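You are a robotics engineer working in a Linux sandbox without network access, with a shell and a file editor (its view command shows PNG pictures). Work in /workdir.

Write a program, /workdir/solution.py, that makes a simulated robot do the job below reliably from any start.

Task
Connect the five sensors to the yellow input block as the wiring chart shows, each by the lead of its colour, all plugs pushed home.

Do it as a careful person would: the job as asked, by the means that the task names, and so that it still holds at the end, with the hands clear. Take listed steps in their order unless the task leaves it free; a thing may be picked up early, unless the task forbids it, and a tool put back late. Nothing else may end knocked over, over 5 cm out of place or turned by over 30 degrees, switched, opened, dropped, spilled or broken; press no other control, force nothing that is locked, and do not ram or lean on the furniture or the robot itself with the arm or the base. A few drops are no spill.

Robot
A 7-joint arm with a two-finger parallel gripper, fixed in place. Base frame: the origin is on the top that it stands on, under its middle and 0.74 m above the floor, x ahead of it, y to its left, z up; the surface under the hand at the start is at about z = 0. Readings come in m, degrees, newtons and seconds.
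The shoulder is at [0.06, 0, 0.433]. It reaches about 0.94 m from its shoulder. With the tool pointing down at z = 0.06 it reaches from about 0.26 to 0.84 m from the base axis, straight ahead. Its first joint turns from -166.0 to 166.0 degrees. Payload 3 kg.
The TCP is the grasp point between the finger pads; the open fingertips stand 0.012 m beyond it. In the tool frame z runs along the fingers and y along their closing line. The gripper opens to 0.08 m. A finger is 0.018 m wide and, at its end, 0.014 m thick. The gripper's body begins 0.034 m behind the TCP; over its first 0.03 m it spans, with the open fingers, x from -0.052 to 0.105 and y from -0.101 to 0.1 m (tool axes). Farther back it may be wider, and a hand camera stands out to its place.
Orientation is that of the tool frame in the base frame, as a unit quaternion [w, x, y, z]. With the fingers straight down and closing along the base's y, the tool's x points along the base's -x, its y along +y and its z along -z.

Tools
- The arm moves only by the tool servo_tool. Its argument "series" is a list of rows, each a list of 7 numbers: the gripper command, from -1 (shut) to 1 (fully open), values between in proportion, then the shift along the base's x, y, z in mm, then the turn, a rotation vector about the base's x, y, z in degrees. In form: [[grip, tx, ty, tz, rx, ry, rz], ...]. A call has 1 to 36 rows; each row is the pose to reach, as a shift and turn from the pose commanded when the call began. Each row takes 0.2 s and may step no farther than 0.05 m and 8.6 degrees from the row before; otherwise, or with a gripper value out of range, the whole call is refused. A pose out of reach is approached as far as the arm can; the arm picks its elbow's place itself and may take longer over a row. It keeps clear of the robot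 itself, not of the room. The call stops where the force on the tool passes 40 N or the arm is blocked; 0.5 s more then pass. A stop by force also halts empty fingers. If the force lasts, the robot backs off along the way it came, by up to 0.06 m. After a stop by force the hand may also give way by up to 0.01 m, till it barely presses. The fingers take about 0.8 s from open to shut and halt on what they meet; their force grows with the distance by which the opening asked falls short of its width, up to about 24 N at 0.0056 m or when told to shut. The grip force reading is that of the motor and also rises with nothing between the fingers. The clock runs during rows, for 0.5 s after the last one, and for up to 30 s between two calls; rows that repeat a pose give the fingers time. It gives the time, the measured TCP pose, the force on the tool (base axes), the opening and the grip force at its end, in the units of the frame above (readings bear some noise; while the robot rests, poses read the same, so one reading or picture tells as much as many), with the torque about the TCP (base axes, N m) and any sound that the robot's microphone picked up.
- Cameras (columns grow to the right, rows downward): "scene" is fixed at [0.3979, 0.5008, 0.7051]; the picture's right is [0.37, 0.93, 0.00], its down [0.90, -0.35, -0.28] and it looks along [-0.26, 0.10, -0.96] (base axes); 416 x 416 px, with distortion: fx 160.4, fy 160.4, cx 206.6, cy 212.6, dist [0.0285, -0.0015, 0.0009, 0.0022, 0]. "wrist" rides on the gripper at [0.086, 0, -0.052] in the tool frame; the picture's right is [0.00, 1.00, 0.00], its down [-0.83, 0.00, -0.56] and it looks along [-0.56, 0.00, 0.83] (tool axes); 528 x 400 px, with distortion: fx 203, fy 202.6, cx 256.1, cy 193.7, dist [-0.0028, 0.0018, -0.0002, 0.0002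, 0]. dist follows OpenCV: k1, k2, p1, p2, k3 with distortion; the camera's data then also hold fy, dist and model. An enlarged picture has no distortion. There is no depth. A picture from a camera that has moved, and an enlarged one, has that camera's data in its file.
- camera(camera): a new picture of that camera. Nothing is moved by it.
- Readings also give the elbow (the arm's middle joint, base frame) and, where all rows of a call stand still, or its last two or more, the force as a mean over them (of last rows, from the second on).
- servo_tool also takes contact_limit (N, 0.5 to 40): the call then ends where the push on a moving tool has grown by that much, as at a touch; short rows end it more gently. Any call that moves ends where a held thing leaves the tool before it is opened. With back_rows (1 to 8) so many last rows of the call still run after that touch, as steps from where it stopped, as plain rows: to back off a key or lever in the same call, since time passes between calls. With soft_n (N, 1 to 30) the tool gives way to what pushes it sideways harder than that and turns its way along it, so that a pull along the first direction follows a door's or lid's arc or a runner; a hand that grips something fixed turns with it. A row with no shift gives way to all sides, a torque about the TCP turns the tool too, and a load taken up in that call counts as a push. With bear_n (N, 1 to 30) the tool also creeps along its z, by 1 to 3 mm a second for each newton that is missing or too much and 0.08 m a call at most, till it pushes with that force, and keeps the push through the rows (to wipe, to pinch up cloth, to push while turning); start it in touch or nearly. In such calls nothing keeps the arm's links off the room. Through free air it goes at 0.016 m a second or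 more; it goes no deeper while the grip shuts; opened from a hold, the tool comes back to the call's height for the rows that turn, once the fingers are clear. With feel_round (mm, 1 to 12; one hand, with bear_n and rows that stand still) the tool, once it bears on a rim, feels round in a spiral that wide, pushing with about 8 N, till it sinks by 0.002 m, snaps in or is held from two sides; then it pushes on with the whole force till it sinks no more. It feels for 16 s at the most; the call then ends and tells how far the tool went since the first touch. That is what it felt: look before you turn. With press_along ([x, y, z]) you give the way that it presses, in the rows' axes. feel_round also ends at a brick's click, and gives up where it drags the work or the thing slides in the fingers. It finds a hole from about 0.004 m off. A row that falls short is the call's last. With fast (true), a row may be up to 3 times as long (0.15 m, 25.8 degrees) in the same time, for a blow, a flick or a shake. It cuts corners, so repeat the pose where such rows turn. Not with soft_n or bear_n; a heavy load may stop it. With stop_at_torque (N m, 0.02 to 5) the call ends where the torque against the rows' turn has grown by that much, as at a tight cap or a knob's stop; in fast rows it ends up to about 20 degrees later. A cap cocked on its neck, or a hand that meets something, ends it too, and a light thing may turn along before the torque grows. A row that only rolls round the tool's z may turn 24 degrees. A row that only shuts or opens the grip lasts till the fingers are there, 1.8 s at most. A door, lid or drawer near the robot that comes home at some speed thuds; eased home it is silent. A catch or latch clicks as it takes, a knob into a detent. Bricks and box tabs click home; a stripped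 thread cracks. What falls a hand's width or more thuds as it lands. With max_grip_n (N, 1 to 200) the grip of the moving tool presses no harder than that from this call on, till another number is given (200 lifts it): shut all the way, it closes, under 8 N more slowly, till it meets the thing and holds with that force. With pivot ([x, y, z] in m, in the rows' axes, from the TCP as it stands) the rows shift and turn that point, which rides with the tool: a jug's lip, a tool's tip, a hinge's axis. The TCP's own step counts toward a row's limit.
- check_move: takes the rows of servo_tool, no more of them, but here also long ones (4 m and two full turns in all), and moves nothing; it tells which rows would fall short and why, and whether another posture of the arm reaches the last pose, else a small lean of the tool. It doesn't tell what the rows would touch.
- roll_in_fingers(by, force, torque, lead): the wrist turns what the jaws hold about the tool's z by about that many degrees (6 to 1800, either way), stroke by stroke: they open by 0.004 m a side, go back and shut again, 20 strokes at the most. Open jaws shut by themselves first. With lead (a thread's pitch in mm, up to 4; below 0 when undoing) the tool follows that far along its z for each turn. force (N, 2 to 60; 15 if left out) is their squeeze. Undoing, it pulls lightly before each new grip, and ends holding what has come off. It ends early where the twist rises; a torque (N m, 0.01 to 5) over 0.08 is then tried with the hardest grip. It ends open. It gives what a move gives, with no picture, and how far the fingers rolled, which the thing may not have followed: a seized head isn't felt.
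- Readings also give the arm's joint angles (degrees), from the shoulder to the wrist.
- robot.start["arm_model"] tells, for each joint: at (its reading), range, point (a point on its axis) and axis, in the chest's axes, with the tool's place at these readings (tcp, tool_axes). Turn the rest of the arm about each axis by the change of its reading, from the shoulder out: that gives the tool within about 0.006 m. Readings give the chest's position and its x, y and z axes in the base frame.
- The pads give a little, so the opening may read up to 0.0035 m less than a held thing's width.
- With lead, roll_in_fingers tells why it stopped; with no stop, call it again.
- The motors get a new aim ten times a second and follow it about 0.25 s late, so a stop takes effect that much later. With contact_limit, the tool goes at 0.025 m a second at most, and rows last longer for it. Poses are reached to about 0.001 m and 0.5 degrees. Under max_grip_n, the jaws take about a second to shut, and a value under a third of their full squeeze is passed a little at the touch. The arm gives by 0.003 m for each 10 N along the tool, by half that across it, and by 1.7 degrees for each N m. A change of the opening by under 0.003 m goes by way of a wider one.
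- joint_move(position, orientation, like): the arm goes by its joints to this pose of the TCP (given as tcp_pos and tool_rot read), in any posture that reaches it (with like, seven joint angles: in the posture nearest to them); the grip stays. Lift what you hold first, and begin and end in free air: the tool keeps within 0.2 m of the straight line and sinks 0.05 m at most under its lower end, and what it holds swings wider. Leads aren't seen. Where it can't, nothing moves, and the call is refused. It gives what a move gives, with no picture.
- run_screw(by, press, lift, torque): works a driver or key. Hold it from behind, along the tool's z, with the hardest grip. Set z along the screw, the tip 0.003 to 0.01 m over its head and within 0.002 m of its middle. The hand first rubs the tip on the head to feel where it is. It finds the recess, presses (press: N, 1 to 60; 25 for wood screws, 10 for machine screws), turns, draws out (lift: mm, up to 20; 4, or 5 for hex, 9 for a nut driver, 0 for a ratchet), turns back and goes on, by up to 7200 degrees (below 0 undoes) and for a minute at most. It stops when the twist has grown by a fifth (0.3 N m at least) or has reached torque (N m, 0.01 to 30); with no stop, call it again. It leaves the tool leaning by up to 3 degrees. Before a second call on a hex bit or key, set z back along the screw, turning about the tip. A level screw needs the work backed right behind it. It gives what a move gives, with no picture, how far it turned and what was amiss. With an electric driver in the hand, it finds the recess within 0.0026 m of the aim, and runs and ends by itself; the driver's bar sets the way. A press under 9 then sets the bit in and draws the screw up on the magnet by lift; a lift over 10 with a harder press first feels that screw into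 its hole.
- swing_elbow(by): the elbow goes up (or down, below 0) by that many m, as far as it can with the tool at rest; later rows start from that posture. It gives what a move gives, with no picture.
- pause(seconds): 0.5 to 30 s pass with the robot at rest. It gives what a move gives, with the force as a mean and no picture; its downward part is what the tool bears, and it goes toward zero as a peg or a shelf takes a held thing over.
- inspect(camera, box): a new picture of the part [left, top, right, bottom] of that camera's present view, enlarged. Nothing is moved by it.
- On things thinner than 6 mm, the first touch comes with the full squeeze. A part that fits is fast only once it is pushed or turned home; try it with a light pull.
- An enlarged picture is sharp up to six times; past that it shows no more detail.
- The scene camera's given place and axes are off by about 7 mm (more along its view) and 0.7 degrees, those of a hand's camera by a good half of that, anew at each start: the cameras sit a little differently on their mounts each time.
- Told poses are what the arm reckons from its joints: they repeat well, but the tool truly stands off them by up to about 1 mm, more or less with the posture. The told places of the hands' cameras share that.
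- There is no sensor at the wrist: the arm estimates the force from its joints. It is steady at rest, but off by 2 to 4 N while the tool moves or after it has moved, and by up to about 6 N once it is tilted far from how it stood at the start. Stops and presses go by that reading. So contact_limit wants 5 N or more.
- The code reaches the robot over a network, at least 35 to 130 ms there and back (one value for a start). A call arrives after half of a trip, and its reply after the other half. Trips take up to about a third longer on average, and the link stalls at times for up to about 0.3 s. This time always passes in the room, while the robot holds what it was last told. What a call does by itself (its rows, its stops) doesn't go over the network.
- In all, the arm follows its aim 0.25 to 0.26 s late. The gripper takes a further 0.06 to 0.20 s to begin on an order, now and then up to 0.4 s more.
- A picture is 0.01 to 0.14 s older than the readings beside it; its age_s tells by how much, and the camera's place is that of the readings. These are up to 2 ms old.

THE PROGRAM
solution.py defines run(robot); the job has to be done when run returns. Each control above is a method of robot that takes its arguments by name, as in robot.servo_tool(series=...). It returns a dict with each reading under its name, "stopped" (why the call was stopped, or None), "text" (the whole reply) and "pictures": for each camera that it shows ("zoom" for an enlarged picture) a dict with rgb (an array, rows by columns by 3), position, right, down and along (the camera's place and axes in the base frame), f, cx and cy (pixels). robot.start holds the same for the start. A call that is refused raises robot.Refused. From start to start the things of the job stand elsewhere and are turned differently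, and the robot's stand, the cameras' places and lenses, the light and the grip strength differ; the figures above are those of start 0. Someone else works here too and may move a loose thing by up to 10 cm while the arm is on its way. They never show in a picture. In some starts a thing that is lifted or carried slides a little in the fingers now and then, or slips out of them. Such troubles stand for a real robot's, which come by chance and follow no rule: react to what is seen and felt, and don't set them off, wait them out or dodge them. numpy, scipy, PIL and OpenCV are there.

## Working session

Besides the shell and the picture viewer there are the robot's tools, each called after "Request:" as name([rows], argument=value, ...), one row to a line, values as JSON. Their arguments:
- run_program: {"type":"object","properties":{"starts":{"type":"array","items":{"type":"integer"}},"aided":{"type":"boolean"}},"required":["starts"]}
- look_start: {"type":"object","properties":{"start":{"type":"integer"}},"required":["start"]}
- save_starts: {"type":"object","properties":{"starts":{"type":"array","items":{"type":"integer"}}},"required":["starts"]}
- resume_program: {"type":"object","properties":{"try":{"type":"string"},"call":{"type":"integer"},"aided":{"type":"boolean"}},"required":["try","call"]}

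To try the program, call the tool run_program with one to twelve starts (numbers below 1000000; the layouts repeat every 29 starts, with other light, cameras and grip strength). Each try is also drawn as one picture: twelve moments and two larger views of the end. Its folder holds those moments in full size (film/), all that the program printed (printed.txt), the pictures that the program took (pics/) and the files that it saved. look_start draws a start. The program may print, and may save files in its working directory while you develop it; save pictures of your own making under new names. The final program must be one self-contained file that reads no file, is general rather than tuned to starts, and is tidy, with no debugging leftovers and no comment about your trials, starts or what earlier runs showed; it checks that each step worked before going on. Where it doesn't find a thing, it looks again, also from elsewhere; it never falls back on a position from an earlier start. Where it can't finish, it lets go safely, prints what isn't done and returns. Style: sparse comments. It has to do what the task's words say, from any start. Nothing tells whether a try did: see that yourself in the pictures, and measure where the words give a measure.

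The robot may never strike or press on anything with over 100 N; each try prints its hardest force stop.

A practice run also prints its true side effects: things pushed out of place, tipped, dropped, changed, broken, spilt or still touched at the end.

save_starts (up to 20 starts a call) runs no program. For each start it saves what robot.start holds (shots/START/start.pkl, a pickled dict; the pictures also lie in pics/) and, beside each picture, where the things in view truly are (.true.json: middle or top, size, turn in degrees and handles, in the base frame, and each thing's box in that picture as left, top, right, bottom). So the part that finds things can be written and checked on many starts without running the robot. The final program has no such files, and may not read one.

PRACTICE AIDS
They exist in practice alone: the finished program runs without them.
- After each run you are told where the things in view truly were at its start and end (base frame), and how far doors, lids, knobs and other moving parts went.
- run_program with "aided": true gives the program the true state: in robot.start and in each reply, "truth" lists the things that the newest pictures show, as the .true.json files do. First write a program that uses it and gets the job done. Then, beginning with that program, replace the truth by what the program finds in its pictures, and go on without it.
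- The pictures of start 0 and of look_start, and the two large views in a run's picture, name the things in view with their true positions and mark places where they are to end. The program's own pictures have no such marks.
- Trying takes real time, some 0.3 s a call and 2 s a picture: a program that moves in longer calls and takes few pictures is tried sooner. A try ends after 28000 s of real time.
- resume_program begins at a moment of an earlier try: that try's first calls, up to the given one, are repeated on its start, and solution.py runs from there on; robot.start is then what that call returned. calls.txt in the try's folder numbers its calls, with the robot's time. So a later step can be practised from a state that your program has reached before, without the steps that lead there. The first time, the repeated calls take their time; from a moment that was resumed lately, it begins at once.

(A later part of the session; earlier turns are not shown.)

```bash
cd /workdir && cat src/d_leads.py src/e_grasp.py
```

```text
UNSEEN, OTHER, BENCH, FIRST_COLOUR = range(4)


def classify(rgb, seen):
    """Label each pixel of a white-balanced picture, judging light and dark by the bench nearby."""
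    green = (is_green(rgb) & seen).astype(np.float32)
    if green.sum() < 200:
        return np.where(seen, OTHER, UNSEEN), rgb
    usual = np.median(rgb[green > 0], axis=0)
    green *= np.abs(np.log(rgb[..., 1] / usual[1] + 1e-3)) < 0.6
    size = rgb.shape[1::-1]
    small = cv2.resize(np.dstack([rgb * green[..., None], green]), (size[0] // 4, size[1] // 4), interpolation=cv2.INTER_AREA)
    small = cv2.resize(cv2.GaussianBlur(small, (0, 0), 5), size)
    bench = (small[..., :3] + 0.02 * usual) / (small[..., 3:] + 0.02)
    ratio = rgb / bench
    level = ratio.mean(-1)
    labels = np.full(seen.shape, OTHER)
    labels[(np.ptp(ratio, axis=-1) < 0.02 + 0.14 * level) & (level > 0.36) & (level < 1.22)] = BENCH
    for colour in HUES:
        labels[has_hue(rgb, colour, 0.38) & (ratio.max(-1) > 1.0)] = FIRST_COLOUR + COLOURS.index(colour)
    labels[(to_hsv(rgb)[1] < 0.14) & (ratio[..., 0] > 1.45) & (level > 1.27)] = FIRST_COLOUR + COLOURS.index('white')
    return np.where(seen, labels, UNSEEN), ratio


@dataclass
class Plug:
    colour: str
    at: np.ndarray  # (u, d) of the body's middle
    angle: float  # where the pin points: 0 is at the rig, 90 to the left
    score: float = 0.0
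    path: np.ndarray = None  # the cable, from the boot on

    @property
    def ahead(self):
        return pointing(self.angle)

    @property
    def tail(self):
        return self.at - self.ahead * (BODY_LENGTH / 2 + BOOT_LENGTH)


def pointing(angle):
    return -np.stack([np.sin(np.radians(angle)), np.cos(np.radians(angle))], -1)


def angle_of(direction):
    return np.degrees(np.arctan2(-direction[..., 0], -direction[..., 1]))


def patch(along, across, step=0.001):
    """Points that fill a rectangle, as (along, across)."""
    axes = [np.linspace(*span, max(2, int(round((span[1] - span[0]) / step)) + 1)) for span in (along, across)]
    return np.stack(np.meshgrid(*axes), -1).reshape(-1, 2)


def both_sides(points):
    return np.vstack([points, points * [1, -1]])


def placed(points, at, angle):
    """A pattern of (along, across) points laid down at each given place and angle."""
    ahead, left = pointing(angle)[..., None, :], pointing(np.asarray(angle) + 90)[..., None, :]
    return np.asarray(at)[..., None, :] + points[:, :1] * ahead + points[:, 1:] * left


class Plan:
    """The bench seen from one camera position, flattened into (u, d) at the height of a lying plug."""

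    def __init__(self, views, frame, gain, us, ds, cell=0.001):
        self.frame, self.cell, self.corner = frame, cell, np.array([us[0], ds[0]])
        self.camera = frame.local(views[0].position)
        u, d = np.meshgrid(np.arange(*us, cell), np.arange(*ds, cell))
        self.points = np.dstack([u, d])
        self.labels = np.full(u.shape, UNSEEN)
        self.ratio = np.zeros(u.shape + (3,), np.float32)
        depth = np.zeros(u.shape)
        for view in views:
            rgb, seen = view.sample(frame.point(u, d, BODY_RADIUS))
            labels, ratio = classify(cv2.GaussianBlur(rgb * gain, (0, 0), 0.5), seen)
            inside = ndimage.distance_transform_cdt(np.pad(seen, 1))[1:-1, 1:-1]
            better = inside > depth
            self.labels[better], self.ratio[better], depth[better] = labels[better], ratio[better], inside[better]
        self.raw = self.labels.copy()
        self.labels[self.shadow(RIG_SPAN, (-0.06, 0.009), (0, 0.006)) | self.shadow(RIG_SPAN, (-0.2, 0.002), (0, 0.078))] = OTHER
        share = (self.labels == BENCH).sum(1) / np.maximum((self.labels != UNSEEN).sum(1), 1)
        self.edge = d[np.flatnonzero(np.append(True, share[1:] > 0.15))[-1], 0]
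        leads = ndimage.binary_dilation(self.labels >= FIRST_COLOUR)
        things = ndimage.binary_opening((self.labels != BENCH) & (d < self.edge - 0.003), np.ones((2, 2)))
        self.taken = leads | things | (self.labels == UNSEEN)
        disk = cv2.getStructuringElement(cv2.MORPH_ELLIPSE, (int(0.009 / cell) | 1,) * 2)
        thick = ndimage.binary_dilation(ndimage.binary_opening(self.taken, disk), iterations=int(0.002 / cell))
        plain = self.taken & (self.distances(self.labels >= FIRST_COLOUR) > 0.0015)
        self.solid = self.taken & thick | ndimage.binary_opening(plain, np.ones((int(round(0.003 / cell)),) * 2))
        self.avoid(np.zeros(u.shape, bool))

    def avoid(self, mask):
        """Count this as solid, and measure the room to anything and to all but lying cables."""
        self.taken, self.solid = self.taken | mask, self.solid | mask
        self.room, self.high_room = self.distances(self.taken), self.distances(self.solid)

    def distances(self, mask):
        return (ndimage.distance_transform_edt(~mask) * self.cell).astype(np.float32)

    def stroke(self, points, width):
        """The part of the plan that a line of this width covers."""
        line = np.round((np.asarray(points) - self.corner) / self.cell).astype(np.int32)
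        return cv2.polylines(np.zeros(self.labels.shape, np.uint8), [line], False, 1, int(width / self.cell)) > 0

    def overhead(self, colours):
        """What the cables of these colours may hang over, whatever their height."""
        shown = np.isin(self.labels, [FIRST_COLOUR + COLOURS.index(colour) for colour in colours])
        parts = ndimage.label(ndimage.binary_opening(shown, np.ones((2, 2))), np.ones((3, 3)))[0]
        shown = np.argwhere((parts > 0) & (np.bincount(parts.ravel())[parts] > 70))
        mask = np.zeros(self.labels.shape, bool)
        for z in (0.006, 0.016, 0.026, 0.036):
            cells = np.round((self.actual(shown[:, ::-1] * self.cell + self.corner, z) - self.corner) / self.cell).astype(int)
            mask[cells[:, 1], cells[:, 0]] = True
        return ndimage.binary_closing(mask, iterations=2)

    def apparent(self, points):
        """Where (u, d, z) points show in the plan."""
        points = np.asarray(points, float)
        return self.camera[:2] + (points[..., :2] - self.camera[:2]) * ((self.camera[2] - BODY_RADIUS) / (self.camera[2] - points[..., 2:]))

    def actual(self, at, z):
        """Where something at height z is that shows here."""
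        return self.camera[:2] + (at - self.camera[:2]) * (self.camera[2] - z) / (self.camera[2] - BODY_RADIUS)

    def shadow(self, us, ds, zs):
        """The part of the plan that a box covers."""
        zs = np.minimum(zs, self.camera[2] - 0.01)
        corners = (self.apparent(list(itertools.product(us, ds, zs))) - self.corner) / self.cell
        mask = np.zeros(self.labels.shape, np.uint8)
        return cv2.fillConvexPoly(mask, cv2.convexHull(np.round(corners).astype(np.int32)), 1) > 0

    def at(self, image, points, outside=0.0):
        index = np.moveaxis((np.asarray(points) - self.corner) / self.cell, -1, 0)[::-1]
        return ndimage.map_coordinates(image, index, output=np.float32, order=1, cval=outside)

    def mask(self, colour):
        return self.labels == FIRST_COLOUR + COLOURS.index(colour)

    def others(self, colour):
        """The other leads, without the false tints at this one's rim."""
        others = (self.labels >= FIRST_COLOUR) & ~self.mask(colour)
        return ndimage.binary_opening(others, np.ones((int(round(0.002 / self.cell)),) * 2))

    def seated(self, u, colour):
        """From 0 to 1: how well a plug of this colour shows in the socket at u."""
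        own = self.smooth(self.raw == FIRST_COLOUR + COLOURS.index(colour))
        dark = self.smooth((self.ratio.max(-1) < 0.68) & (self.raw != BENCH))
        shifts = patch((u - 0.005, u + 0.005), (-0.003, 0.008))[:, None]

        def share(image, points):
            return self.at(image, self.apparent(np.insert(shifts + points, 2, SOCKET_Z + 0.002, axis=-1))).mean(-1)

        body = share(own, patch((-0.003, 0.003), (0.008, 0.025), 0.003))
        boot = share(dark, patch((-0.001, 0.001), (0.031, 0.035), 0.002))
        cable = share(own, patch((-0.0005, 0.0005), (0.041, 0.044), 0.002))
        return (np.minimum(body, boot) * (0.6 + 0.4 * cable)).max()

    def smooth(self, mask, sigma=0.0007):
        return cv2.GaussianBlur(mask.astype(np.float32), (0, 0), sigma / self.cell)

    def plugs(self, colour, count, hidden=None):
        """The best matches for a lying plug: a coloured body with a dark boot at one end."""
        own = self.mask(colour) if hidden is None else self.mask(colour) & ~hidden
        others = ndimage.binary_dilation(self.others(colour), iterations=int(0.0015 / self.cell)) & ~own
        body, dark = self.smooth(own + 0.55 * others), self.smooth((self.ratio.max(-1) < 0.68) + 0.4 * others)
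        solid = self.smooth(own)
        terms = [(body, patch((-0.013, 0.013), (-0.005, 0.005), 0.002), 0.7),
                 (solid, patch((-0.013, 0.013), (-0.005, 0.005), 0.002), 0.3),
                 (dark, patch((-0.021, -0.016), (-0.001, 0.001), 0.002), 0.5),
                 (solid, both_sides(patch((-0.012, 0.012), (0.0075, 0.0085), 0.003)), -0.35),
                 (solid, patch((0.0165, 0.018), (-0.005, 0.005), 0.002), -0.25),
                 (solid, patch((-0.019, -0.016), (-0.004, 0.004), 0.002), -0.25),
                 (body, patch((-0.031, -0.026), (-0.0005, 0.0005), 0.002), 0.2)]

        def score(at, angle):
            return sum(weight * self.at(image, placed(points, at, angle)).mean(-1) for image, points, weight in terms)

        thick = ndimage.distance_transform_edt(ndimage.binary_closing(own, iterations=2)) * self.cell > 0.0038
        stride = int(round(0.002 / self.cell))
        seeds = np.argwhere(thick[::stride, ::stride])[:1500, ::-1] * stride * self.cell + self.corner
        found = []
        if len(seeds):
            angles = np.arange(-180.0, 180.0, 12.0)
            scores = np.stack([score(seeds, np.full(len(seeds), angle)) for angle in angles], 1)
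            while len(found) < count and scores.max() > 0.95:
                seed, turn = np.unravel_index(scores.argmax(), scores.shape)
                first = np.array([*seeds[seed] * 1000, angles[turn] / 4])
                fit = minimize(lambda x: -score(x[:2] / 1000, x[2] * 4), first, method='Nelder-Mead',
                               options={'initial_simplex': np.vstack([first, first + 1.5 * np.eye(3)]), 'xatol': 0.05})
                plug = Plug(colour, fit.x[:2] / 1000, wrap(fit.x[2] * 4), -fit.fun)
                offsets = seeds - plug.at
                scores[(np.abs(offsets @ plug.ahead) < 0.022) & (np.abs(offsets @ pointing(plug.angle + 90)) < 0.008)] = 0
                scores[seed] = 0
                if plug.score > 1.15:
                    found.append(plug)
        return found

    def trace(self, colour, start, angle, goal=None):
        """Follow a cable from a point and direction, under whatever crosses it, in steps of STEP."""
        own = self.mask(colour)
        cover = ndimage.binary_dilation(self.others(colour), iterations=2) | (self.labels == UNSEEN)
        reward = 2.4 * np.minimum(self.smooth(own, 0.0013), 0.85) - 1.0
        reward = np.where(cover & ~own, np.maximum(reward, -0.1), reward)
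        turns = np.array([-24, -14, -7, -2.5, 0, 2.5, 7, 14, 24.0])
        paths, angles, totals = np.array([[start]]), np.array([angle], float), np.zeros(1)
        best, best_total = paths[0], 0.0
        for step in range(int(1.2 * CABLE_LENGTH / STEP)):
            new_angles = (angles[:, None] + turns).ravel()
            parents = np.repeat(np.arange(len(angles)), len(turns))
            ends = paths[parents, -1] + STEP * pointing(new_angles)
            gained = (self.at(reward, ends, -0.3) + self.at(reward, (ends + paths[parents, -1]) / 2, -0.3)) / 2
            new_totals = totals[parents] + gained - np.tile((turns / 26) ** 2, len(angles))
            order = np.argsort(-new_totals)
            cells = np.round(np.column_stack([ends / 0.002, new_angles / 12])[order]).astype(int)
            keep = order[np.sort(np.unique(cells, axis=0, return_index=True)[1])[:120]]
            paths = np.concatenate([paths[parents[keep]], ends[keep, None]], 1)
            angles, totals = new_angles[keep], new_totals[keep]
            final = totals.copy()
            if goal is not None and step * STEP > 0.75 * CABLE_LENGTH:
                final += 15 * (np.linalg.norm(paths[:, -1] - goal, axis=1) < 0.005)
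            if final.max() > best_total:
                best, best_total = paths[final.argmax()], final.max()
        return best

    def trace_anywhere(self, colour):
        """Follow a cable both ways from its part that is farthest from the rig."""
        own = ndimage.binary_opening(self.mask(colour), np.ones((2, 2)))
        parts, count = ndimage.label(own)
        sizes = ndimage.sum(own, parts, range(1, count + 1))
        if not count or sizes.max() < 60:
            return None
        points = np.argwhere(parts == sizes.argmax() + 1)[:, ::-1] * self.cell + self.corner
        near = points[np.linalg.norm(points - points[points[:, 1].argmax()], axis=1) < 0.008]
        angle = angle_of(np.linalg.svd(near - near.mean(0), full_matrices=False)[2][0])
        return np.vstack([self.trace(colour, near.mean(0), angle)[:0:-1], self.trace(colour, near.mean(0), angle + 180)])


FINGER_WIDTH, FINGER_THICKNESS, FINGER_TIP = 0.018, 0.014, 0.012
OVER_CABLES = 2 * CABLE_RADIUS + 0.0003
HAND = np.vstack([np.insert(patch((-0.052, 0.052), (-0.101, 0.101), 0.013), 2, -0.034, axis=1),
                  np.insert(patch((0.06, 0.107), (-0.025, 0.025), 0.013), 2, -0.034, axis=1)])


@dataclass
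class Grasp:
    at: np.ndarray  # (u, d) between the pads
    angle: float
    opening: float
    merit: float
    tilt: float = 0.0
    shift: float = 0.0  # on a plug: how far ahead of the body's middle
    index: int = 0  # on a cable: which point of its path
    gap: float = 0.001  # of the fingertips over the bench

    def tcp(self):
        """(u, d, z) of the TCP with the fingertips just above the bench."""
        tilt = np.radians(self.tilt)
        z = self.gap + FINGER_TIP * np.cos(tilt) + FINGER_WIDTH / 2 * np.sin(tilt)
        return np.array([*(self.at - pointing(self.angle) * (z - BODY_RADIUS) * np.tan(tilt)), z])


def hand_is_clear(tcp, angle, tilt, plugged):
    """Whether the hand's body stays off the rig, the plugs in it (at these u) and what stands behind."""
    ahead, left, up = attitude(0, tilt).apply(HAND).T
    u, d = placed(np.column_stack([ahead, left]), tcp[:2], angle).T
    z = tcp[2] + up
    hits = (d < -0.17) | ((d < -0.07) & (np.abs(u) < 0.25))
    hits |= (u > RIG_SPAN[0] - 0.002) & (u < RIG_SPAN[1] + 0.002) & (d < 0.005) & (z < BLOCK[2] + 0.006)
    for socket in plugged:
        hits |= (np.abs(u - socket) < 0.016) & (d < 0.044) & (z < SOCKET_Z + BODY_RADIUS + 0.004)
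    return not hits.any()


def finger_room(plan, at, angle, opening, high=False):
    """The least distance from either finger's footprint to what is in its way."""
    footprints = both_sides(patch((-FINGER_WIDTH / 2, FINGER_WIDTH / 2), (opening / 2, opening / 2 + FINGER_THICKNESS), 0.0015))
    return plan.at(plan.high_room if high else plan.room, placed(footprints, at, angle)).min(-1)


def is_covered(plan, plug):
    """Whether a cable lies across the plug, where it would be caught between the fingers."""
    top = placed(np.vstack([patch((-0.012, 0.012), (-0.003, 0.003)), patch((-0.022, -0.013), (-0.001, 0.001))]), plug.at, plug.angle)
    beside = placed(both_sides(patch((-0.022, 0.016), (0.0095, 0.0105))), plug.at, plug.angle)
    own = plan.at(plan.smooth(plan.mask(plug.colour)), beside).reshape(2, -1) > 0.5
    return (plan.at(plan.others(plug.colour), top) > 0.5).sum() > 5 or own.sum(1).min() > 2


def plug_grasps(plan, plug, plugged):
    """Ways to take a plug by its body, best first; where cables are near, the fingertips stay above them."""
    if is_covered(plan, plug):
        return []
    bed = placed(patch((-0.034, 0.024), (-0.011, 0.011)), plug.at, plug.angle)
    bare = (plan.at(plan.others(plug.colour), bed) > 0.5).sum() < 8
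    grasps = []
    for shift, turn, high in itertools.product((-0.003, 0.001, -0.007), (0, 10, -10, 20, -20), (False, True) if bare else (True,)):
        angle, middle = plug.angle + turn, plug.at + plug.ahead * shift
        options = []
        for opening in (0.028, 0.024, 0.021, 0.018):
            ats = middle + np.array([0, 0.001, -0.001, 0.002, -0.002])[:, None] * pointing(angle + 90)
            rooms = np.minimum(finger_room(plan, ats, np.full(5, angle), opening, high), 0.004) - np.arange(5) * 5e-5
            options.append((rooms.max() - opening / 200, opening, ats[rooms.argmax()], rooms.max()))
        _, opening, at, room = max(options, key=lambda option: option[:2])
        if room < 0.0009:
            continue
        for tilt, gap in ((0, OVER_CABLES),) if high else ((0, 0.002), (15, 0.001)):
            merit = room * 1000 - abs(shift + 0.003) * 200 - abs(turn) / 10 - tilt / 15 - 2.5 * high
            grasp = Grasp(at, angle, opening, merit, tilt, shift, gap=gap)
            if hand_is_clear(grasp.tcp(), angle, tilt, plugged):
                grasps.append(grasp)
                break
    return sorted(grasps, key=lambda grasp: -grasp.merit)


def cable_grasps(plan, colour, path, plugged):
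    """Ways to take a cable alone, at any point of its path and from either side."""
    others, own = plan.others(colour), plan.mask(colour)
    grasps = []
    for index in range(2, len(path) - 2):
        at, angle = path[index - 1:index + 2].mean(0), angle_of(path[index - 2] - path[index + 2])
        if at[1] > plan.edge + 0.008:
            continue
        room, opening = max((min(finger_room(plan, at, angle, w), 0.003) - w / 100, w) for w in (0.016, 0.013, 0.0105))
        between = placed(patch((-0.012, 0.012), (-opening / 2, opening / 2)), at, angle)
        area = plan.at(own, between).sum()
        if room < 0.0008 or plan.at(others, between).sum() > 3 or not 55 < area < 160:
            continue
        for side in (angle, angle + 180):
            grasp = Grasp(at, wrap(side), opening, room * 1000 - abs(wrap(side)) / 180, index=index)
            if hand_is_clear(grasp.tcp(), side, 0, plugged):
                grasps.append(grasp)
    return grasps


def trailed(start, held, to):
    """Where a thing on a link to the point held ends up when that is drawn to each of these places."""
    length, at = np.linalg.norm(start - held), np.tile(start, (len(to), 1))
    for share in np.linspace(0.1, 1, 10):
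        point = held + (to - held) * share
        at = point + (at - point) * length / (np.linalg.norm(at - point, axis=1, keepdims=True) + 1e-9)
    return at


def handedness(path):
    """1 where a cable curls toward the right of its plug, -1 toward the left, 0 where it is nearly straight."""
    turn = wrap(np.diff(angle_of(np.diff(path, axis=0)))).sum() if len(path) > 2 else 0.0
    return int(np.sign(turn)) if abs(turn) > 45 else 0


def pose_in_hand(view, middle, ahead):
    """How much higher than thought a held plug is, how far its pin points up, and how well that fits."""
    left = np.cross(UP, ahead)
    heights = np.arange(-0.03, 0.03, 0.0001)
    line = view.sample(middle + heights[:, None, None] * UP + np.linspace(-0.001, 0.001, 5)[:, None] * left)[0].mean(1)
    line = ndimage.gaussian_filter1d(line, 1.5, axis=0)
    body = np.median(line[np.abs(heights - 0.008) < 0.003], axis=0)
    tint = np.linalg.norm(line / (line.sum(1, keepdims=True) + 0.02) - body / (body.sum() + 0.02), axis=1)
    level = np.log(line.max(1) / body.max() + 0.02)
    own = np.exp(-(tint / 0.05) ** 2 - (level / 0.7) ** 2)
    dark = np.clip(-level / 1.0, 0, 1)
    rises, pitches = np.meshgrid(np.arange(-0.007, 0.007, 0.0002), np.radians(np.arange(-18, 18.1, 0.5)))
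    back, above = (middle - view.position) @ ahead, (view.position - middle) @ UP
    score = 0
    # The body's front edge, the boot's two ends: their places on the plug, and what changes there.
    for along, up, signal in ((0.0132, 0.006, -own), (-0.014, 0.004, -dark), (-0.024, 0.0025, dark)):
        x = along * np.cos(pitches) - up * np.sin(pitches)
        z = along * np.sin(pitches) + up * np.cos(pitches) + rises
        shown = above + (z - above) * back / (back + x)
        edge = ndimage.correlate1d(signal, np.sign(np.arange(-10, 11)) / 10)
        score = score + np.interp(shown, heights, edge)
    best = np.unravel_index(score.argmax(), score.shape)
    return rises[best], np.degrees(pitches[best]), score[best]


def stand_off(view, frame, socket):
    """How far the body of the plug in this socket is from the face, by where its dark boot begins."""
    toward = (view.position - socket) @ frame.axes.T * (1, 0, 1)
    toward /= np.linalg.norm(toward)
    across = np.cross(toward, (0, 1, 0)) * np.linspace(-0.001, 0.001, 5)[:, None]
    gaps = np.arange(-0.005, 0.010, 0.0001)
    points = (BODY_LENGTH + gaps[:, None, None]) * np.array([0, 1, 0]) + 0.004 * toward + across
    light = np.log(view.sample(socket + points @ frame.axes)[0].mean(1).max(-1) + 0.05)
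    return gaps[ndimage.gaussian_filter1d(light, 4, order=1).argmin()]
```

```bash
cd /workdir && cat src/f_job.py
```

```text
HANGING_Z = 0.47  # of the TCP, for a lead held by one plug to hang clear of the bench
HANGING_BACK = 0.035
PLUG_WIDTHS, CABLE_WIDTHS = (0.0092, 0.0122), (0.0008, 0.0048)  # as the gripper reads them
VIEWPOINTS = ((0.0, 0.18), (0.07, 0.22), (-0.05, 0.15))


@dataclass
class Lead:
    colour: str
    sockets: tuple  # the sensor's and the input's
    seated: list
    loose: list = field(default_factory=list)
    path: np.ndarray = None

    @property
    def open(self):
        return [socket for socket in self.sockets if socket not in self.seated]


@dataclass
class Hold:
    middle: np.ndarray  # of the held plug's body, in the tool's frame
    level: float  # the tool's tilt at which the plug lies level

    @property
    def tilt(self):
        return float(np.clip(self.level, -5, 20))


@dataclass
class Shift:
    """A move of a lead by its cable."""
    merit: float
    grasp: Grasp
    to: np.ndarray
    lift: float = 0.0  # high enough to carry the plug; zero to trail it over the bench
    ahead: np.ndarray = None  # toward that plug


class Scene:
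    """The leads as one look from above shows them, and what can be done with them."""

    def __init__(self, plan, wiring, us):
        self.plan, self.us = plan, us
        self.leads = [Lead(colour, sockets, [k for k in sockets if plan.seated(us[k], colour) > 0.25])
                      for colour, sockets in wiring.items()]
        self.unfinished = [lead for lead in self.leads if lead.open]
        self.plugged = [us[k] for lead in self.leads for k in lead.seated]
        for lead in self.unfinished:
            self.find(lead)
        self.loops = plan.overhead([lead.colour for lead in self.leads if not lead.open])
        self.enclosed = np.flip(np.logical_or.accumulate(np.flip(self.loops, 0), 0), 0)
        plan.avoid(self.loops)

    def find(self, lead):
        plan = self.plan
        hidden = np.zeros(plan.labels.shape, bool)
        for k in lead.seated:
            hidden |= plan.shadow(self.us[k] + np.array([-0.012, 0.012]), (0, 0.036), (0.038, 0.052))
        lead.loose = plan.plugs(lead.colour, len(lead.open), hidden)
        ends = [plug.tail for plug in lead.loose] + [plan.apparent((self.us[k], 0.038, SOCKET_Z)) for k in lead.seated]
        for number, plug in enumerate(lead.loose):
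            plug.path = plan.trace(lead.colour, plug.tail, plug.angle + 180, ends[1 - number] if len(ends) > 1 else None)
        if lead.loose:
            lead.path = lead.loose[0].path
        else:
            lead.path = plan.trace(lead.colour, ends[0], 180)[::-1] if ends else plan.trace_anywhere(lead.colour)

    def fenced(self, ats):
        """Which places have a plugged-in cable between them and the bench's edge."""
        return self.plan.at(self.enclosed, ats) > 0.5

    def rooms_without(self, colour, path, plugs):
        """Distances to solid things and to anything, once this cable and these plugs are gone."""
        plan = self.plan
        gone = plan.stroke(path, 0.011)
        for plug in plugs:
            gone |= plan.stroke([plug.at + plug.ahead * 0.02, plug.tail], 0.021)
        gone &= ~plan.others(colour)
        return plan.distances(plan.solid & ~gone), plan.distances(plan.taken & ~gone)

    def comfort(self, ats, angles):
        """Zero where a lying plug can well be taken; below zero near the rig, the edge and the arm's limits."""
        frame = self.plan.frame
        offsets = frame.point(ats[:, 0], ats[:, 1], 0)[:, :2]
        radius = np.linalg.norm(offsets, axis=1)
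        azimuth = np.degrees(np.arctan2(offsets[:, 1], offsets[:, 0] - SHOULDER[0]))
        twist = np.abs(wrap(frame.yaw + angles - azimuth - 45))
        nearest = 0.065 + 0.09 * np.abs(np.sin(np.radians(angles))) + 0.05 * (np.abs(wrap(angles)) > 120)
        outside = (np.maximum(nearest - ats[:, 1], 0) + 2 * np.maximum(ats[:, 1] - self.plan.edge + 0.08, 0)
                   + np.maximum(0.32 - radius, 0) + np.maximum(radius - 0.75, 0))
        return -250 * outside - np.maximum(twist - 125, 0) / 6 - 8 * self.fenced(ats)

    def prospect(self, rooms, ats, angles):
        """How good it is for a plug to come to lie in each of these poses."""
        zone = placed(patch((-0.022, 0.026), (-0.026, 0.026), 0.004), ats, angles)
        merit = self.comfort(ats, angles)
        for room, weight in zip(rooms, (0.65, 0.35)):
            free = self.plan.at(room, zone)
            merit += weight * (np.minimum(free.min(-1), 0.016) * 500 + np.minimum(free, 0.01).mean(-1) * 600)
        return merit

    def sag(self, lead):
        """How far out a lead's loop will reach once it is plugged in."""
        return np.sqrt(max(CABLE_LENGTH ** 2 - np.ptp(self.us[list(lead.sockets)]) ** 2, 0)) / 2

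    def landing(self, lead, side):
        """For a lead that curls to this side: (merit, the socket to begin with, where to set the other plug down)."""
        solid, taken = self.rooms_without(lead.colour, lead.path, lead.loose)
        offsets = patch((0.17, 0.28), (0.15, 0.225), 0.005)
        reach = np.hypot(offsets[:, 0], offsets[:, 1] - BODY_LENGTH - BOOT_LENGTH)
        options = []
        for socket, way in itertools.product(lead.sockets, (side,) if side else (1, -1)):
            ats = offsets * (way, 1) + (self.us[socket], 0)
            merit = np.minimum(self.plan.at(solid, ats), 0.07) * 100 + np.minimum(self.plan.at(taken, ats), 0.04) * 50
            merit += self.comfort(ats, np.full(len(ats), -90.0 * way)) - np.abs(reach - 0.275) * 35 - np.abs(ats[:, 1] - 0.19) * 12
            if (socket == lead.sockets[0]) != (way > 0):
                merit -= (self.sag(lead) / 0.1) ** 3  # the loop ends up twisted
            options.append((merit.max(), socket, ats[merit.argmax()] + (way * (BODY_LENGTH / 2 + PIN_LENGTH), 0)))
        return max(options, key=lambda option: option[0])

    def shifts(self, lead, path, plugs):
        """Ways to bring the plug at the start of a path into the open by its cable."""
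        plan = self.plan
        near, whole = self.rooms_without(lead.colour, path[:27], plugs[:1]), self.rooms_without(lead.colour, path, plugs)
        over = plan.at(plan.others(lead.colour), path) > 0.5
        ends = [(plug.at, plug.angle) for plug in plugs]
        for end in (path[:4], path[:-5:-1])[len(ends):2 - len(lead.seated)]:
            angle = angle_of(end[0] - end[-1])
            ends.append((end[0] + pointing(angle) * 0.024, angle))
        pinned = self.fenced(np.array([at for at, _ in ends])).any() or (bool(plugs) and is_covered(plan, plugs[0]))
        joined = len(ends) == 2 and np.linalg.norm(ends[0][0] - ends[1][0]) < 0.032
        found = []
        for grasp in cable_grasps(plan, lead.colour, path, self.plugged):
            length = grasp.index * STEP
            if length > 0.2 or grasp.index % 2:
                continue
            ahead = pointing(angle_of(path[grasp.index - 2] - path[grasp.index + 2]))
            alone = (np.linalg.norm(path[grasp.index + 12:] - grasp.at, axis=1) > 0.012).all()
            for carried in (False, True)[:1 + (length < 0.155 and alone and not pinned and not over[:grasp.index].any())]:
                distances, sides = np.array(list(itertools.product(
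                    np.arange(0.03, 0.2, 0.015), np.arange(-180, 180, 20) if carried else np.arange(-60, 61, 15)))).T
                tos = grasp.at + distances[:, None] * pointing(angle_of(grasp.at - ends[0][0]) + sides)
                if carried:
                    ats = tos + ahead * (length + 0.02)
                    merit = self.prospect(near, ats, np.full(len(ats), angle_of(ahead))) - distances * 15 - length * 25
                    if len(ends) == 2:
                        merit -= 6 * (np.sin(np.radians(sides)) * handedness(path) > 0.1) + 60 * np.maximum(distances - 0.09, 0)
                else:
                    both = len(ends) == 2 and length > 0.09
                    merits, risk = [], 0
                    for at, angle in ends if both else ends[:1]:
                        ats = trailed(at, grasp.at, tos)
                        angles = angle + wrap(angle_of(ats - tos) - angle_of(at - grasp.at))
                        merits.append(self.prospect(whole if both else near, ats, angles))
                        risk += 500 * np.maximum(ats[:, 1] - plan.edge + 0.06, 0)
                    merit = 0.75 * np.max(merits, 0) + 0.25 * np.min(merits, 0) - risk
                    merit -= distances * (15 + 30 * np.abs(np.sin(np.radians(sides)))) + 9 * (joined and not pinned)
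                    merit -= abs(length - CABLE_LENGTH / 2) * 30 if both else length * 30 + 2 + 2 * (len(ends) == 2)
                for anchor in [(self.us[socket], 0.05) for socket in lead.seated]:
                    slack = max(CABLE_LENGTH - length - 0.05, np.linalg.norm(grasp.at - anchor))
                    merit -= 100 * (np.linalg.norm(tos - anchor, axis=1) > slack)
                merit += grasp.merit - 40 * (tos[:, 1] < 0.1)
                found.append(Shift(merit.max(), grasp, tos[merit.argmax()], (length + 0.04) * carried, ahead))
        return found

    def all_shifts(self, lead):
        if lead.loose:
            ways = [(plug.path, [plug] + [p for p in lead.loose if p is not plug]) for plug in lead.loose]
        else:
            ways = [(lead.path, [])] + [(lead.path[::-1], [])] * (not lead.seated)
        return [shift for path, plugs in ways if len(path) > 5 for shift in self.shifts(lead, path, plugs) if shift.merit > -30]

    def choices(self, setbacks):
        """What can be done, best first: (merit, lead, plug, its grasps, socket, spot), with no plug for a shift."""
        plan, found = self.plan, []
        for lead in self.unfinished:
            if lead.path is None:
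                continue
            covers = ndimage.label(plan.at(plan.others(lead.colour), lead.path) > 0.5)[1]
            rank = 25 * len(lead.seated) - 2 * setbacks[lead.colour] - 110 * self.sag(lead) - 1.5 * covers
            found.append((rank + 2, lead, None, None, None, None))
            for plug in lead.loose:
                grasps = plug_grasps(plan, plug, self.plugged)
                if not grasps or (not lead.seated and self.fenced(np.vstack([plug.at, plug.path[:40]])).any()):
                    continue
                merit, socket, spot = (9, lead.open[0], None) if lead.seated else self.landing(lead, handedness(plug.path))
                merit += rank + 0.3 * grasps[0].merit + 15 * max(0.15 - plug.at[1], 0)
                found.append((max(merit, rank + 2.1), lead, plug, grasps, socket, spot))
        return sorted(found, key=lambda choice: -choice[0])


class Job:
    def __init__(self, arm):
        self.arm, self.eye = arm, Eye(arm)
        self.rig = survey(arm, self.eye)
        self.frame = self.rig.frame
        self.wiring = learn_wiring(arm, self.eye, self.rig)
        self.us = self.frame.local(self.rig.sockets)[:, 0]
        self.scene, self.left = None, set(range(10))
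        self.setbacks = dict.fromkeys(COLOURS, 0.0)
        self.random = np.random.default_rng(0)

    def place(self, u, d, z, angle=0.0, tilt=0.0):
        return self.frame.point(u, d, z), (self.frame.yaw + angle, tilt, 0.0)

    def rise(self, z):
        """The place straight above the tool, at least this high."""
        return np.array([*self.arm.aim[:2], max(z, self.arm.aim[2])]), None

    def withdraw(self):
        """Rise clear of everything, into a posture from which the arm can go anywhere."""
        u, d, z = self.frame.local(self.arm.aim)
        if z < 0.2:
            self.arm.follow([self.rise(0.09), (off_base(self.frame.point(u, max(d, 0.14), 0.15)), None)])
        self.arm.unwind()

    def look(self, viewpoint):
        frame = self.frame
        self.withdraw()
        self.arm.travel(self.eye.tool_place(frame.point(*viewpoint, 0.385), (frame.yaw, -20, 0)), opening=0.03, hold=1)
        views = [self.eye.look(frame.box(us, ds, (0,)))
                 for us in ((-0.40, 0.02), (-0.02, 0.40)) for ds in ((-0.09, 0.19), (0.15, 0.42))]
        self.scene = Scene(Plan(views, frame, self.eye.gain, (-0.44, 0.46), (-0.12, 0.44)), self.wiring, self.us)
        note('look', [(l.colour[0], l.seated, [(*np.round(p.at * 1000).astype(int).tolist(), round(p.angle)) for p in l.loose]) for l in self.scene.unfinished])

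    def approach(self, grasp):
        u, d, z = grasp.tcp()
        position, angles = self.place(u, d, 0.075, grasp.angle)
        return [(off_base(position + UP * 0.04), angles), (position, angles),
                self.place(u, d, z + 0.012, grasp.angle, grasp.tilt), self.place(u, d, z, grasp.angle, grasp.tilt)]

    def reachable(self, options, way_of, grasp_of=lambda option: option):
        """The first of these options whose way the arm can go."""
        failed = []
        for option in options:
            grasp = grasp_of(option)
            if len(failed) == 10:
                break
            if any(np.linalg.norm(grasp.at - f.at) < 0.02 and abs(wrap(grasp.angle - f.angle)) < 10 for f in failed):
                continue
            if self.arm.reaches(way_of(option)):
                return option
            failed.append(grasp)
        return None

    def hover(self, grasp):
        """Go over a grasp and see the spot from close by."""
        if not self.arm.follow(self.approach(grasp)[:2], opening=grasp.opening, hold=1):
            return None
        u, d = grasp.at
        view = self.eye.look(self.frame.point(*placed(patch((-0.05, 0.035), (-0.055, 0.055), 0.1), grasp.at, grasp.angle).T, 0))
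        close = Plan([view], self.frame, self.eye.gain, (u - 0.07, u + 0.07), (d - 0.07, d + 0.07), 0.0005)
        close.avoid(self.scene.plan.at(self.scene.loops, close.points) > 0.9)
        return close

    def holds(self, widths):
        return widths[0] < self.arm.opening < widths[1]

    def close_on(self, grasp, widths):
        """Lower the fingers and shut them; tells whether they hold something of such a width."""
        arm = self.arm
        _, above, near, (down, angles) = self.approach(grasp)
        if arm.follow([above, near], opening=grasp.opening, step=0.02):
            resting, miss = arm.force[2], np.clip(arm.aim - arm.tcp, -0.002, 0.002) * (1, 1, 0)
            arm.follow([(down + miss + UP * height, angles) for height in (0.007, 0.004, 0.002, 0.001, 0)],
                       contact_limit=7, pressing=True)
            note('down', round((arm.tcp[2] - down[2]) * 1000, 1), 'F', round(arm.force[2] - resting, 1))
            if arm.tcp[2] - down[2] < 0.0013 and arm.force[2] - resting < 6:
                arm.set_opening(0)
                note('closed', arm.opening)
                if self.holds(widths):
                    return True
        note('not grasped', arm.opening, round((arm.tcp[2] - down[2]) * 1000, 1))
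        self.let_go(grasp.opening)
        return False

    def let_go(self, opening):
        """Open, rise a little, and open wide so that nothing stays between the fingers."""
        arm = self.arm
        arm.set_opening(opening)
        arm.follow([self.rise(arm.aim[2] + 0.022)], step=0.011)
        arm.set_opening(0.045)

    def way_of(self, shift):
        grasp = shift.grasp
        z = grasp.tcp()[2] + 0.013
        ats = [grasp.at + shift.ahead * shift.lift * 0.4, shift.to + shift.ahead * shift.lift * 0.4, shift.to]
        return [self.place(*at, z + lift, grasp.angle) for at, lift in zip(ats, (shift.lift, shift.lift, 0))]

    def move_lead(self, lead, shift):
        """Take a cable and carry that point of it elsewhere."""
        grasp = shift.grasp
        note('drag', lead.colour, 'index', grasp.index, np.round(grasp.at * 1000), round(grasp.angle), 'to', np.round(shift.to * 1000), 'lift', round(shift.lift, 3), 'merit', round(shift.merit, 1))
        close = self.hover(grasp)
        if close is None:
            return
        between = placed(patch((-0.009, 0.009), (-grasp.opening / 2, grasp.opening / 2)), grasp.at, grasp.angle)
        own = close.at(close.mask(lead.colour), between)
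        if own.sum() < 30 or close.at(close.others(lead.colour), between).sum() > 3:
            note('cable not there', own.sum())
            return
        left = pointing(grasp.angle + 90)
        grasp.at = grasp.at + left * ((own @ between / own.sum() - grasp.at) @ left)
        if self.close_on(grasp, CABLE_WIDTHS):
            if not self.arm.follow([self.rise(self.arm.aim[2] + 0.013)] + self.way_of(shift), step=0.015):
                note('drag short', self.arm.reply['stopped'])
                self.arm.move(self.arm.aim * (1, 1, 0) + UP * 0.035, step=0.015, contact_limit=7, pressing=True)
            self.let_go(0.03)

    def draw_out(self, lead):
        """Move a lead whose plugs cannot be taken; tells whether the arm set out."""
        doubt = 0.6 * self.setbacks[lead.colour]
        shifts = sorted(self.scene.all_shifts(lead), key=lambda shift: self.random.normal(-shift.merit, doubt))
        shift = self.reachable(shifts, lambda shift: self.approach(shift.grasp) + self.way_of(shift), lambda shift: shift.grasp)
        if shift is not None:
            self.move_lead(lead, shift)
        return shift is not None

    def pick(self, plug, grasp):
        """Take a plug; gives how it is held and the grasp, or None."""
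        arm = self.arm
        note('pick', plug.colour, np.round(plug.at * 1000), round(plug.angle), 'turn', round(grasp.angle - plug.angle), 'gap', grasp.gap, 'tilt', grasp.tilt)
        close = self.hover(grasp)
        if close is None:
            return None
        seen = [p for p in close.plugs(plug.colour, 2)
                if np.linalg.norm(p.at - plug.at) < 0.009 and abs(wrap(p.angle - plug.angle)) < 15]
        if not seen:
            note('plug not there')
            return None
        left = pointing(plug.angle + 90)
        note('close', np.round((seen[0].at - plug.at) @ np.array([plug.ahead, left]).T * 1000, 1), round(seen[0].angle - plug.angle, 1), round(seen[0].score, 2))
        plug = Plug(plug.colour, plug.at + left * ((seen[0].at - plug.at) @ left), seen[0].angle)
        grasp = self.reachable(plug_grasps(close, plug, self.scene.plugged), lambda grasp: self.approach(grasp)[1:])
        if grasp is None:
            note('no room from close')
            return None
        note('regrasp turn', round(grasp.angle - plug.angle), 'gap', grasp.gap, 'tilt', grasp.tilt)
        if not self.close_on(grasp, PLUG_WIDTHS):
            return None
        middle = self.frame.point(*(grasp.at - pointing(grasp.angle) * grasp.shift), BODY_RADIUS)
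        return Hold(arm.rotation.inv().apply(middle - arm.tcp) * (1, 0, 1), grasp.tilt), grasp

    def seen_hold(self, hold):
        """The hold corrected by a look at the plug between the fingers."""
        arm = self.arm
        middle = arm.tcp + arm.rotation.apply(hold.middle)
        view = self.eye.look(middle + self.frame.box((-0.012, 0.012), (-0.012, 0.012), (-0.03, 0.02)) - self.frame.origin)
        rise, pitch, score = pose_in_hand(view, middle, heading(arm.angles[0]))
        note('inhand', round(rise * 1000, 1), round(pitch, 1), round(score, 2))
        if score < 1.8 or (abs(rise) < 0.0015 and abs(pitch) < 5):
            return hold
        return Hold(hold.middle + arm.rotation.inv().apply(UP * rise), arm.angles[1] - pitch)

    def before(self, socket, hold, gap, roll, up=0.0):
        """The place at which the held plug's body is this far from home, with its pin on the socket's axis."""
        angles = (self.frame.yaw, hold.tilt, roll)
        droop = np.sin(np.radians(hold.level - hold.tilt)) * (BODY_LENGTH / 2 + PIN_LENGTH) * np.clip(gap / PIN_LENGTH, 0, 1)
        middle = self.rig.sockets[socket] + self.frame.axes[1] * (BODY_LENGTH / 2 + gap) + UP * (up + droop)
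        return middle - attitude(*angles).apply(hold.middle), angles

    def lay_out(self, plug, grasp, socket, spot):
        """Lift a lead off the bench by this plug, set its other plug down and lay the cable toward the socket."""
        arm = self.arm

        def over(at, z, angle=0.0):
            return self.place(*(at + pointing(angle) * HANGING_BACK), z, angle, grasp.tilt)

        nearest = 0.22 if self.scene.fenced(plug.path[-8:]).any() else 0.14
        end = np.array([plug.path[-1, 0], np.clip(plug.path[-1, 1], nearest, self.scene.plan.edge - 0.07)])
        corner = np.array([0.85 * self.us[socket] + 0.15 * spot[0], spot[1]])
        note('hang', np.round(end * 1000), 'spot', np.round(spot * 1000), 'socket', socket, 'side', handedness(plug.path))
        u, d, _ = self.frame.local(arm.aim)
        if not arm.follow([self.rise(0.05), (off_base(self.frame.point(u, max(d, 0.1), 0.14)), None)], step=0.025):
            return False
        arm.unwind()
        return (arm.travel(over(end, HANGING_Z - 0.11, grasp.angle / 2), step=0.025)
                and arm.travel(over(end, HANGING_Z, grasp.angle / 2), step=0.012)
                and arm.travel(over(spot, HANGING_Z), step=0.016, hold=4)
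                and self.holds(PLUG_WIDTHS)
                and arm.travel(over(spot, HANGING_Z - 0.075), step=0.015)
                and arm.travel(over(corner, 0.17), step=0.02))

    def bring(self, socket, hold, gap):
        """Go down in front of a socket, rolling the hand where the arm needs it; gives that roll, or None."""
        arm = self.arm
        for _ in range(2):
            for roll in (0, 12, -12, 22, -22):
                way = [self.before(socket, hold, gap + back, roll, up) for back, up in ((0.022, 0.06), (0, 0.03), (0, 0))]
                if arm.reaches(way + [self.before(socket, hold, -0.008, roll)]):
                    note('carry to', socket, 'roll', roll)
                    return roll if arm.follow(way, step=0.025, hold=1) else None
            note('no roll reaches')
            if not (arm.travel(self.before(socket, hold, 0.09, 0, 0.1), step=0.025) and arm.repose(arm.aim, arm.angles)):
                break
        return None

    def press(self, force, rows, **options):
        inward = [float(c) for c in heading(self.frame.yaw)]
        self.arm.move(self.arm.aim, hold=rows, bear_n=force, press_along=inward, pressing=True, **options)

    def push_home(self, socket, hold, roll):
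        """Push the held plug in; tells whether it is in the socket, and whether it snapped home."""
        arm = self.arm
        ready, entry, home = (self.before(socket, hold, gap, roll) for gap in (0.018, PIN_LENGTH, 0))
        miss = np.clip(ready[0] - arm.tcp, -0.003, 0.003)

        def to_go():
            return (arm.tcp - home[0]) @ self.frame.axes[1] if self.holds(PLUG_WIDTHS) else np.inf

        def snapped():
            return any('snap' in sound for sound in arm.sounds)

        def state(name):
            note(name, arm.sounds, np.round((arm.tcp - home[0]) @ self.frame.axes.T * 1000, 1), arm.force, arm.opening)

        arm.sounds.clear()
        arm.follow([(position + miss, angles) for position, angles in (entry, home)], step=0.005, contact_limit=14, pressing=True)
        state('pushed')
        if 0.006 < to_go() < np.inf:
            self.press(22, 3, feel_round=5)
            state('felt')
        if to_go() < 0.007 or snapped():
            self.press(24, 5)
            state('bore')
            self.press(3, 3)
        if snapped() or to_go() < 0.002:
            return True, snapped()
        arm.move(*ready, step=0.006)
        return False, False

    def press_again(self, socket):
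        """Take hold of a plug that stands in its socket and push it on."""
        note('press again', socket)
        hold = Hold(np.array([-0.003, 0, 0.008]), 0)
        self.arm.set_opening(0.02)
        if self.bring(socket, hold, 0.003) is not None:
            self.arm.set_opening(0)
            if self.holds(PLUG_WIDTHS):
                self.press(24, 5)
                note('bore again', self.arm.sounds)
                self.press(3, 3)
        self.let_go(0.02)

    def connect(self, lead, plug, grasp, socket, spot):
        """Carry a plug to its socket and push it home."""
        arm = self.arm
        taken = self.pick(plug, grasp)
        if taken is None:
            return False
        hold, grasp = taken
        if lead.seated:
            start = grasp.tcp()[:2]
            midway = start + (np.array([self.us[socket], 0.05]) - start) * 0.25
            carried = (arm.move(*self.rise(0.045), step=0.015)
                       and arm.travel(self.place(*midway, 0.11, grasp.angle * 0.8, grasp.tilt), step=0.025))
        else:
            carried = self.lay_out(plug, grasp, socket, spot)
        roll = self.bring(socket, hold, 0.018) if carried and self.holds(PLUG_WIDTHS) else None
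        for attempt in range(3):
            if roll is None or not self.holds(PLUG_WIDTHS):
                break
            if attempt:
                hold = self.seen_hold(hold)
                arm.move(*self.before(socket, hold, 0.018, roll, 0.004 * (attempt - 1)), hold=1)
            inside, snapped = self.push_home(socket, hold, roll)
            if inside:
                self.let_go(0.02)
                if not snapped:
                    self.press_again(socket)
                return True
        note('failed', arm.reply['stopped'], arm.opening)
        if arm.opening > 0.002:
            self.put_back(grasp)
        return False

    def put_back(self, grasp):
        u, d, z = grasp.tcp()
        self.arm.follow([self.rise(0.10), self.place(u, d, 0.10, grasp.angle, grasp.tilt),
                         self.place(u, d, z + 0.012, grasp.angle, grasp.tilt)], step=0.025)
        self.let_go(0.03)

    def step(self):
        """Do the best thing that can be done; tells whether there was any."""
        choices = self.scene.choices(self.setbacks)
        note('choices', [(round(c[0], 1), c[1].colour[0], c[2] is not None) for c in choices[:6]])
        for _, lead, plug, grasps, socket, spot in choices:
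            if plug is None:
                if self.draw_out(lead):
                    self.setbacks[lead.colour] += 0.5
                    return True
                continue
            grasp = self.reachable(grasps, self.approach)
            if grasp is not None:
                self.setbacks[lead.colour] += not self.connect(lead, plug, grasp, socket, spot)
                return True
        return False

    def standing_out(self):
        """The sockets whose plugs are not quite home, as seen from close above each row."""
        frame, gaps = self.frame, []
        for row in (self.rig.sockets[:5], self.rig.sockets[5:]):
            middle = frame.local(row[2])[0]
            self.arm.travel(self.eye.tool_place(frame.point(middle, 0.12, 0.2), (frame.yaw, 0, 0)), hold=1)
            view = self.eye.look(frame.box((middle - 0.105, middle + 0.105), (0.01, 0.045), (SOCKET_Z,)))
            found = np.array([stand_off(view, frame, socket) for socket in row])
            note('gaps', np.round(found * 1000, 1))
            gaps += list(found - np.clip(np.median(found), -0.001, 0.001))
        return [socket for socket, gap in enumerate(gaps) if gap > 0.0012]

    def work(self):
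        """Look and act in turn till all plugs are home or nothing more can be done."""
        idle = checks = 0
        for _ in range(70):
            self.look(VIEWPOINTS[idle])
            self.left = {socket for lead in self.scene.unfinished for socket in lead.open}
            if self.left:
                if sum(self.setbacks.values()) > 18:
                    return
                idle = 0 if self.step() else idle + 1
                if idle == len(VIEWPOINTS):
                    return
                continue
            self.left = set(self.standing_out())
            if not self.left or checks == 2:
                return
            checks += 1
            for socket in self.left:
                self.press_again(socket)

    def retire(self):
        """Set down whatever is held, and take the hand away."""
        arm = self.arm
        if arm.grip == -1 and arm.opening > CABLE_WIDTHS[0]:
            u, d, z = self.frame.local(arm.aim)
            if d < 0.025 and z < 0.07:
                self.let_go(0.02)
            else:
                self.put_back(Grasp(np.array([np.clip(u, -0.1, 0.2), 0.2]), 0, 0.03, 0))
        self.withdraw()
        arm.travel(self.place(0, 0.16, 0.3), opening=0.08)

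    def report(self):
        for colour, sockets in self.wiring.items():
            for socket in sorted(self.left.intersection(sockets)):
                where = f'sensor {socket + 1} from the left' if socket < 5 else f'input {socket - 4} from the left'
                print(f'Not done: the {colour} lead is not home in {where}.')
        if not self.left:
            print('All five leads are connected and all ten plugs are home.')


def run(robot):
    try:
        job = Job(Arm(robot))
    except (Stuck, robot.Refused) as trouble:
        print(f'Not done: no lead is connected, as {trouble}.')
        return
    try:
        job.work()
    except robot.Refused as trouble:
        print(f'A move was refused: {trouble}')
    job.retire()
    job.report()
    print('setbacks', list(job.setbacks.values()))
```

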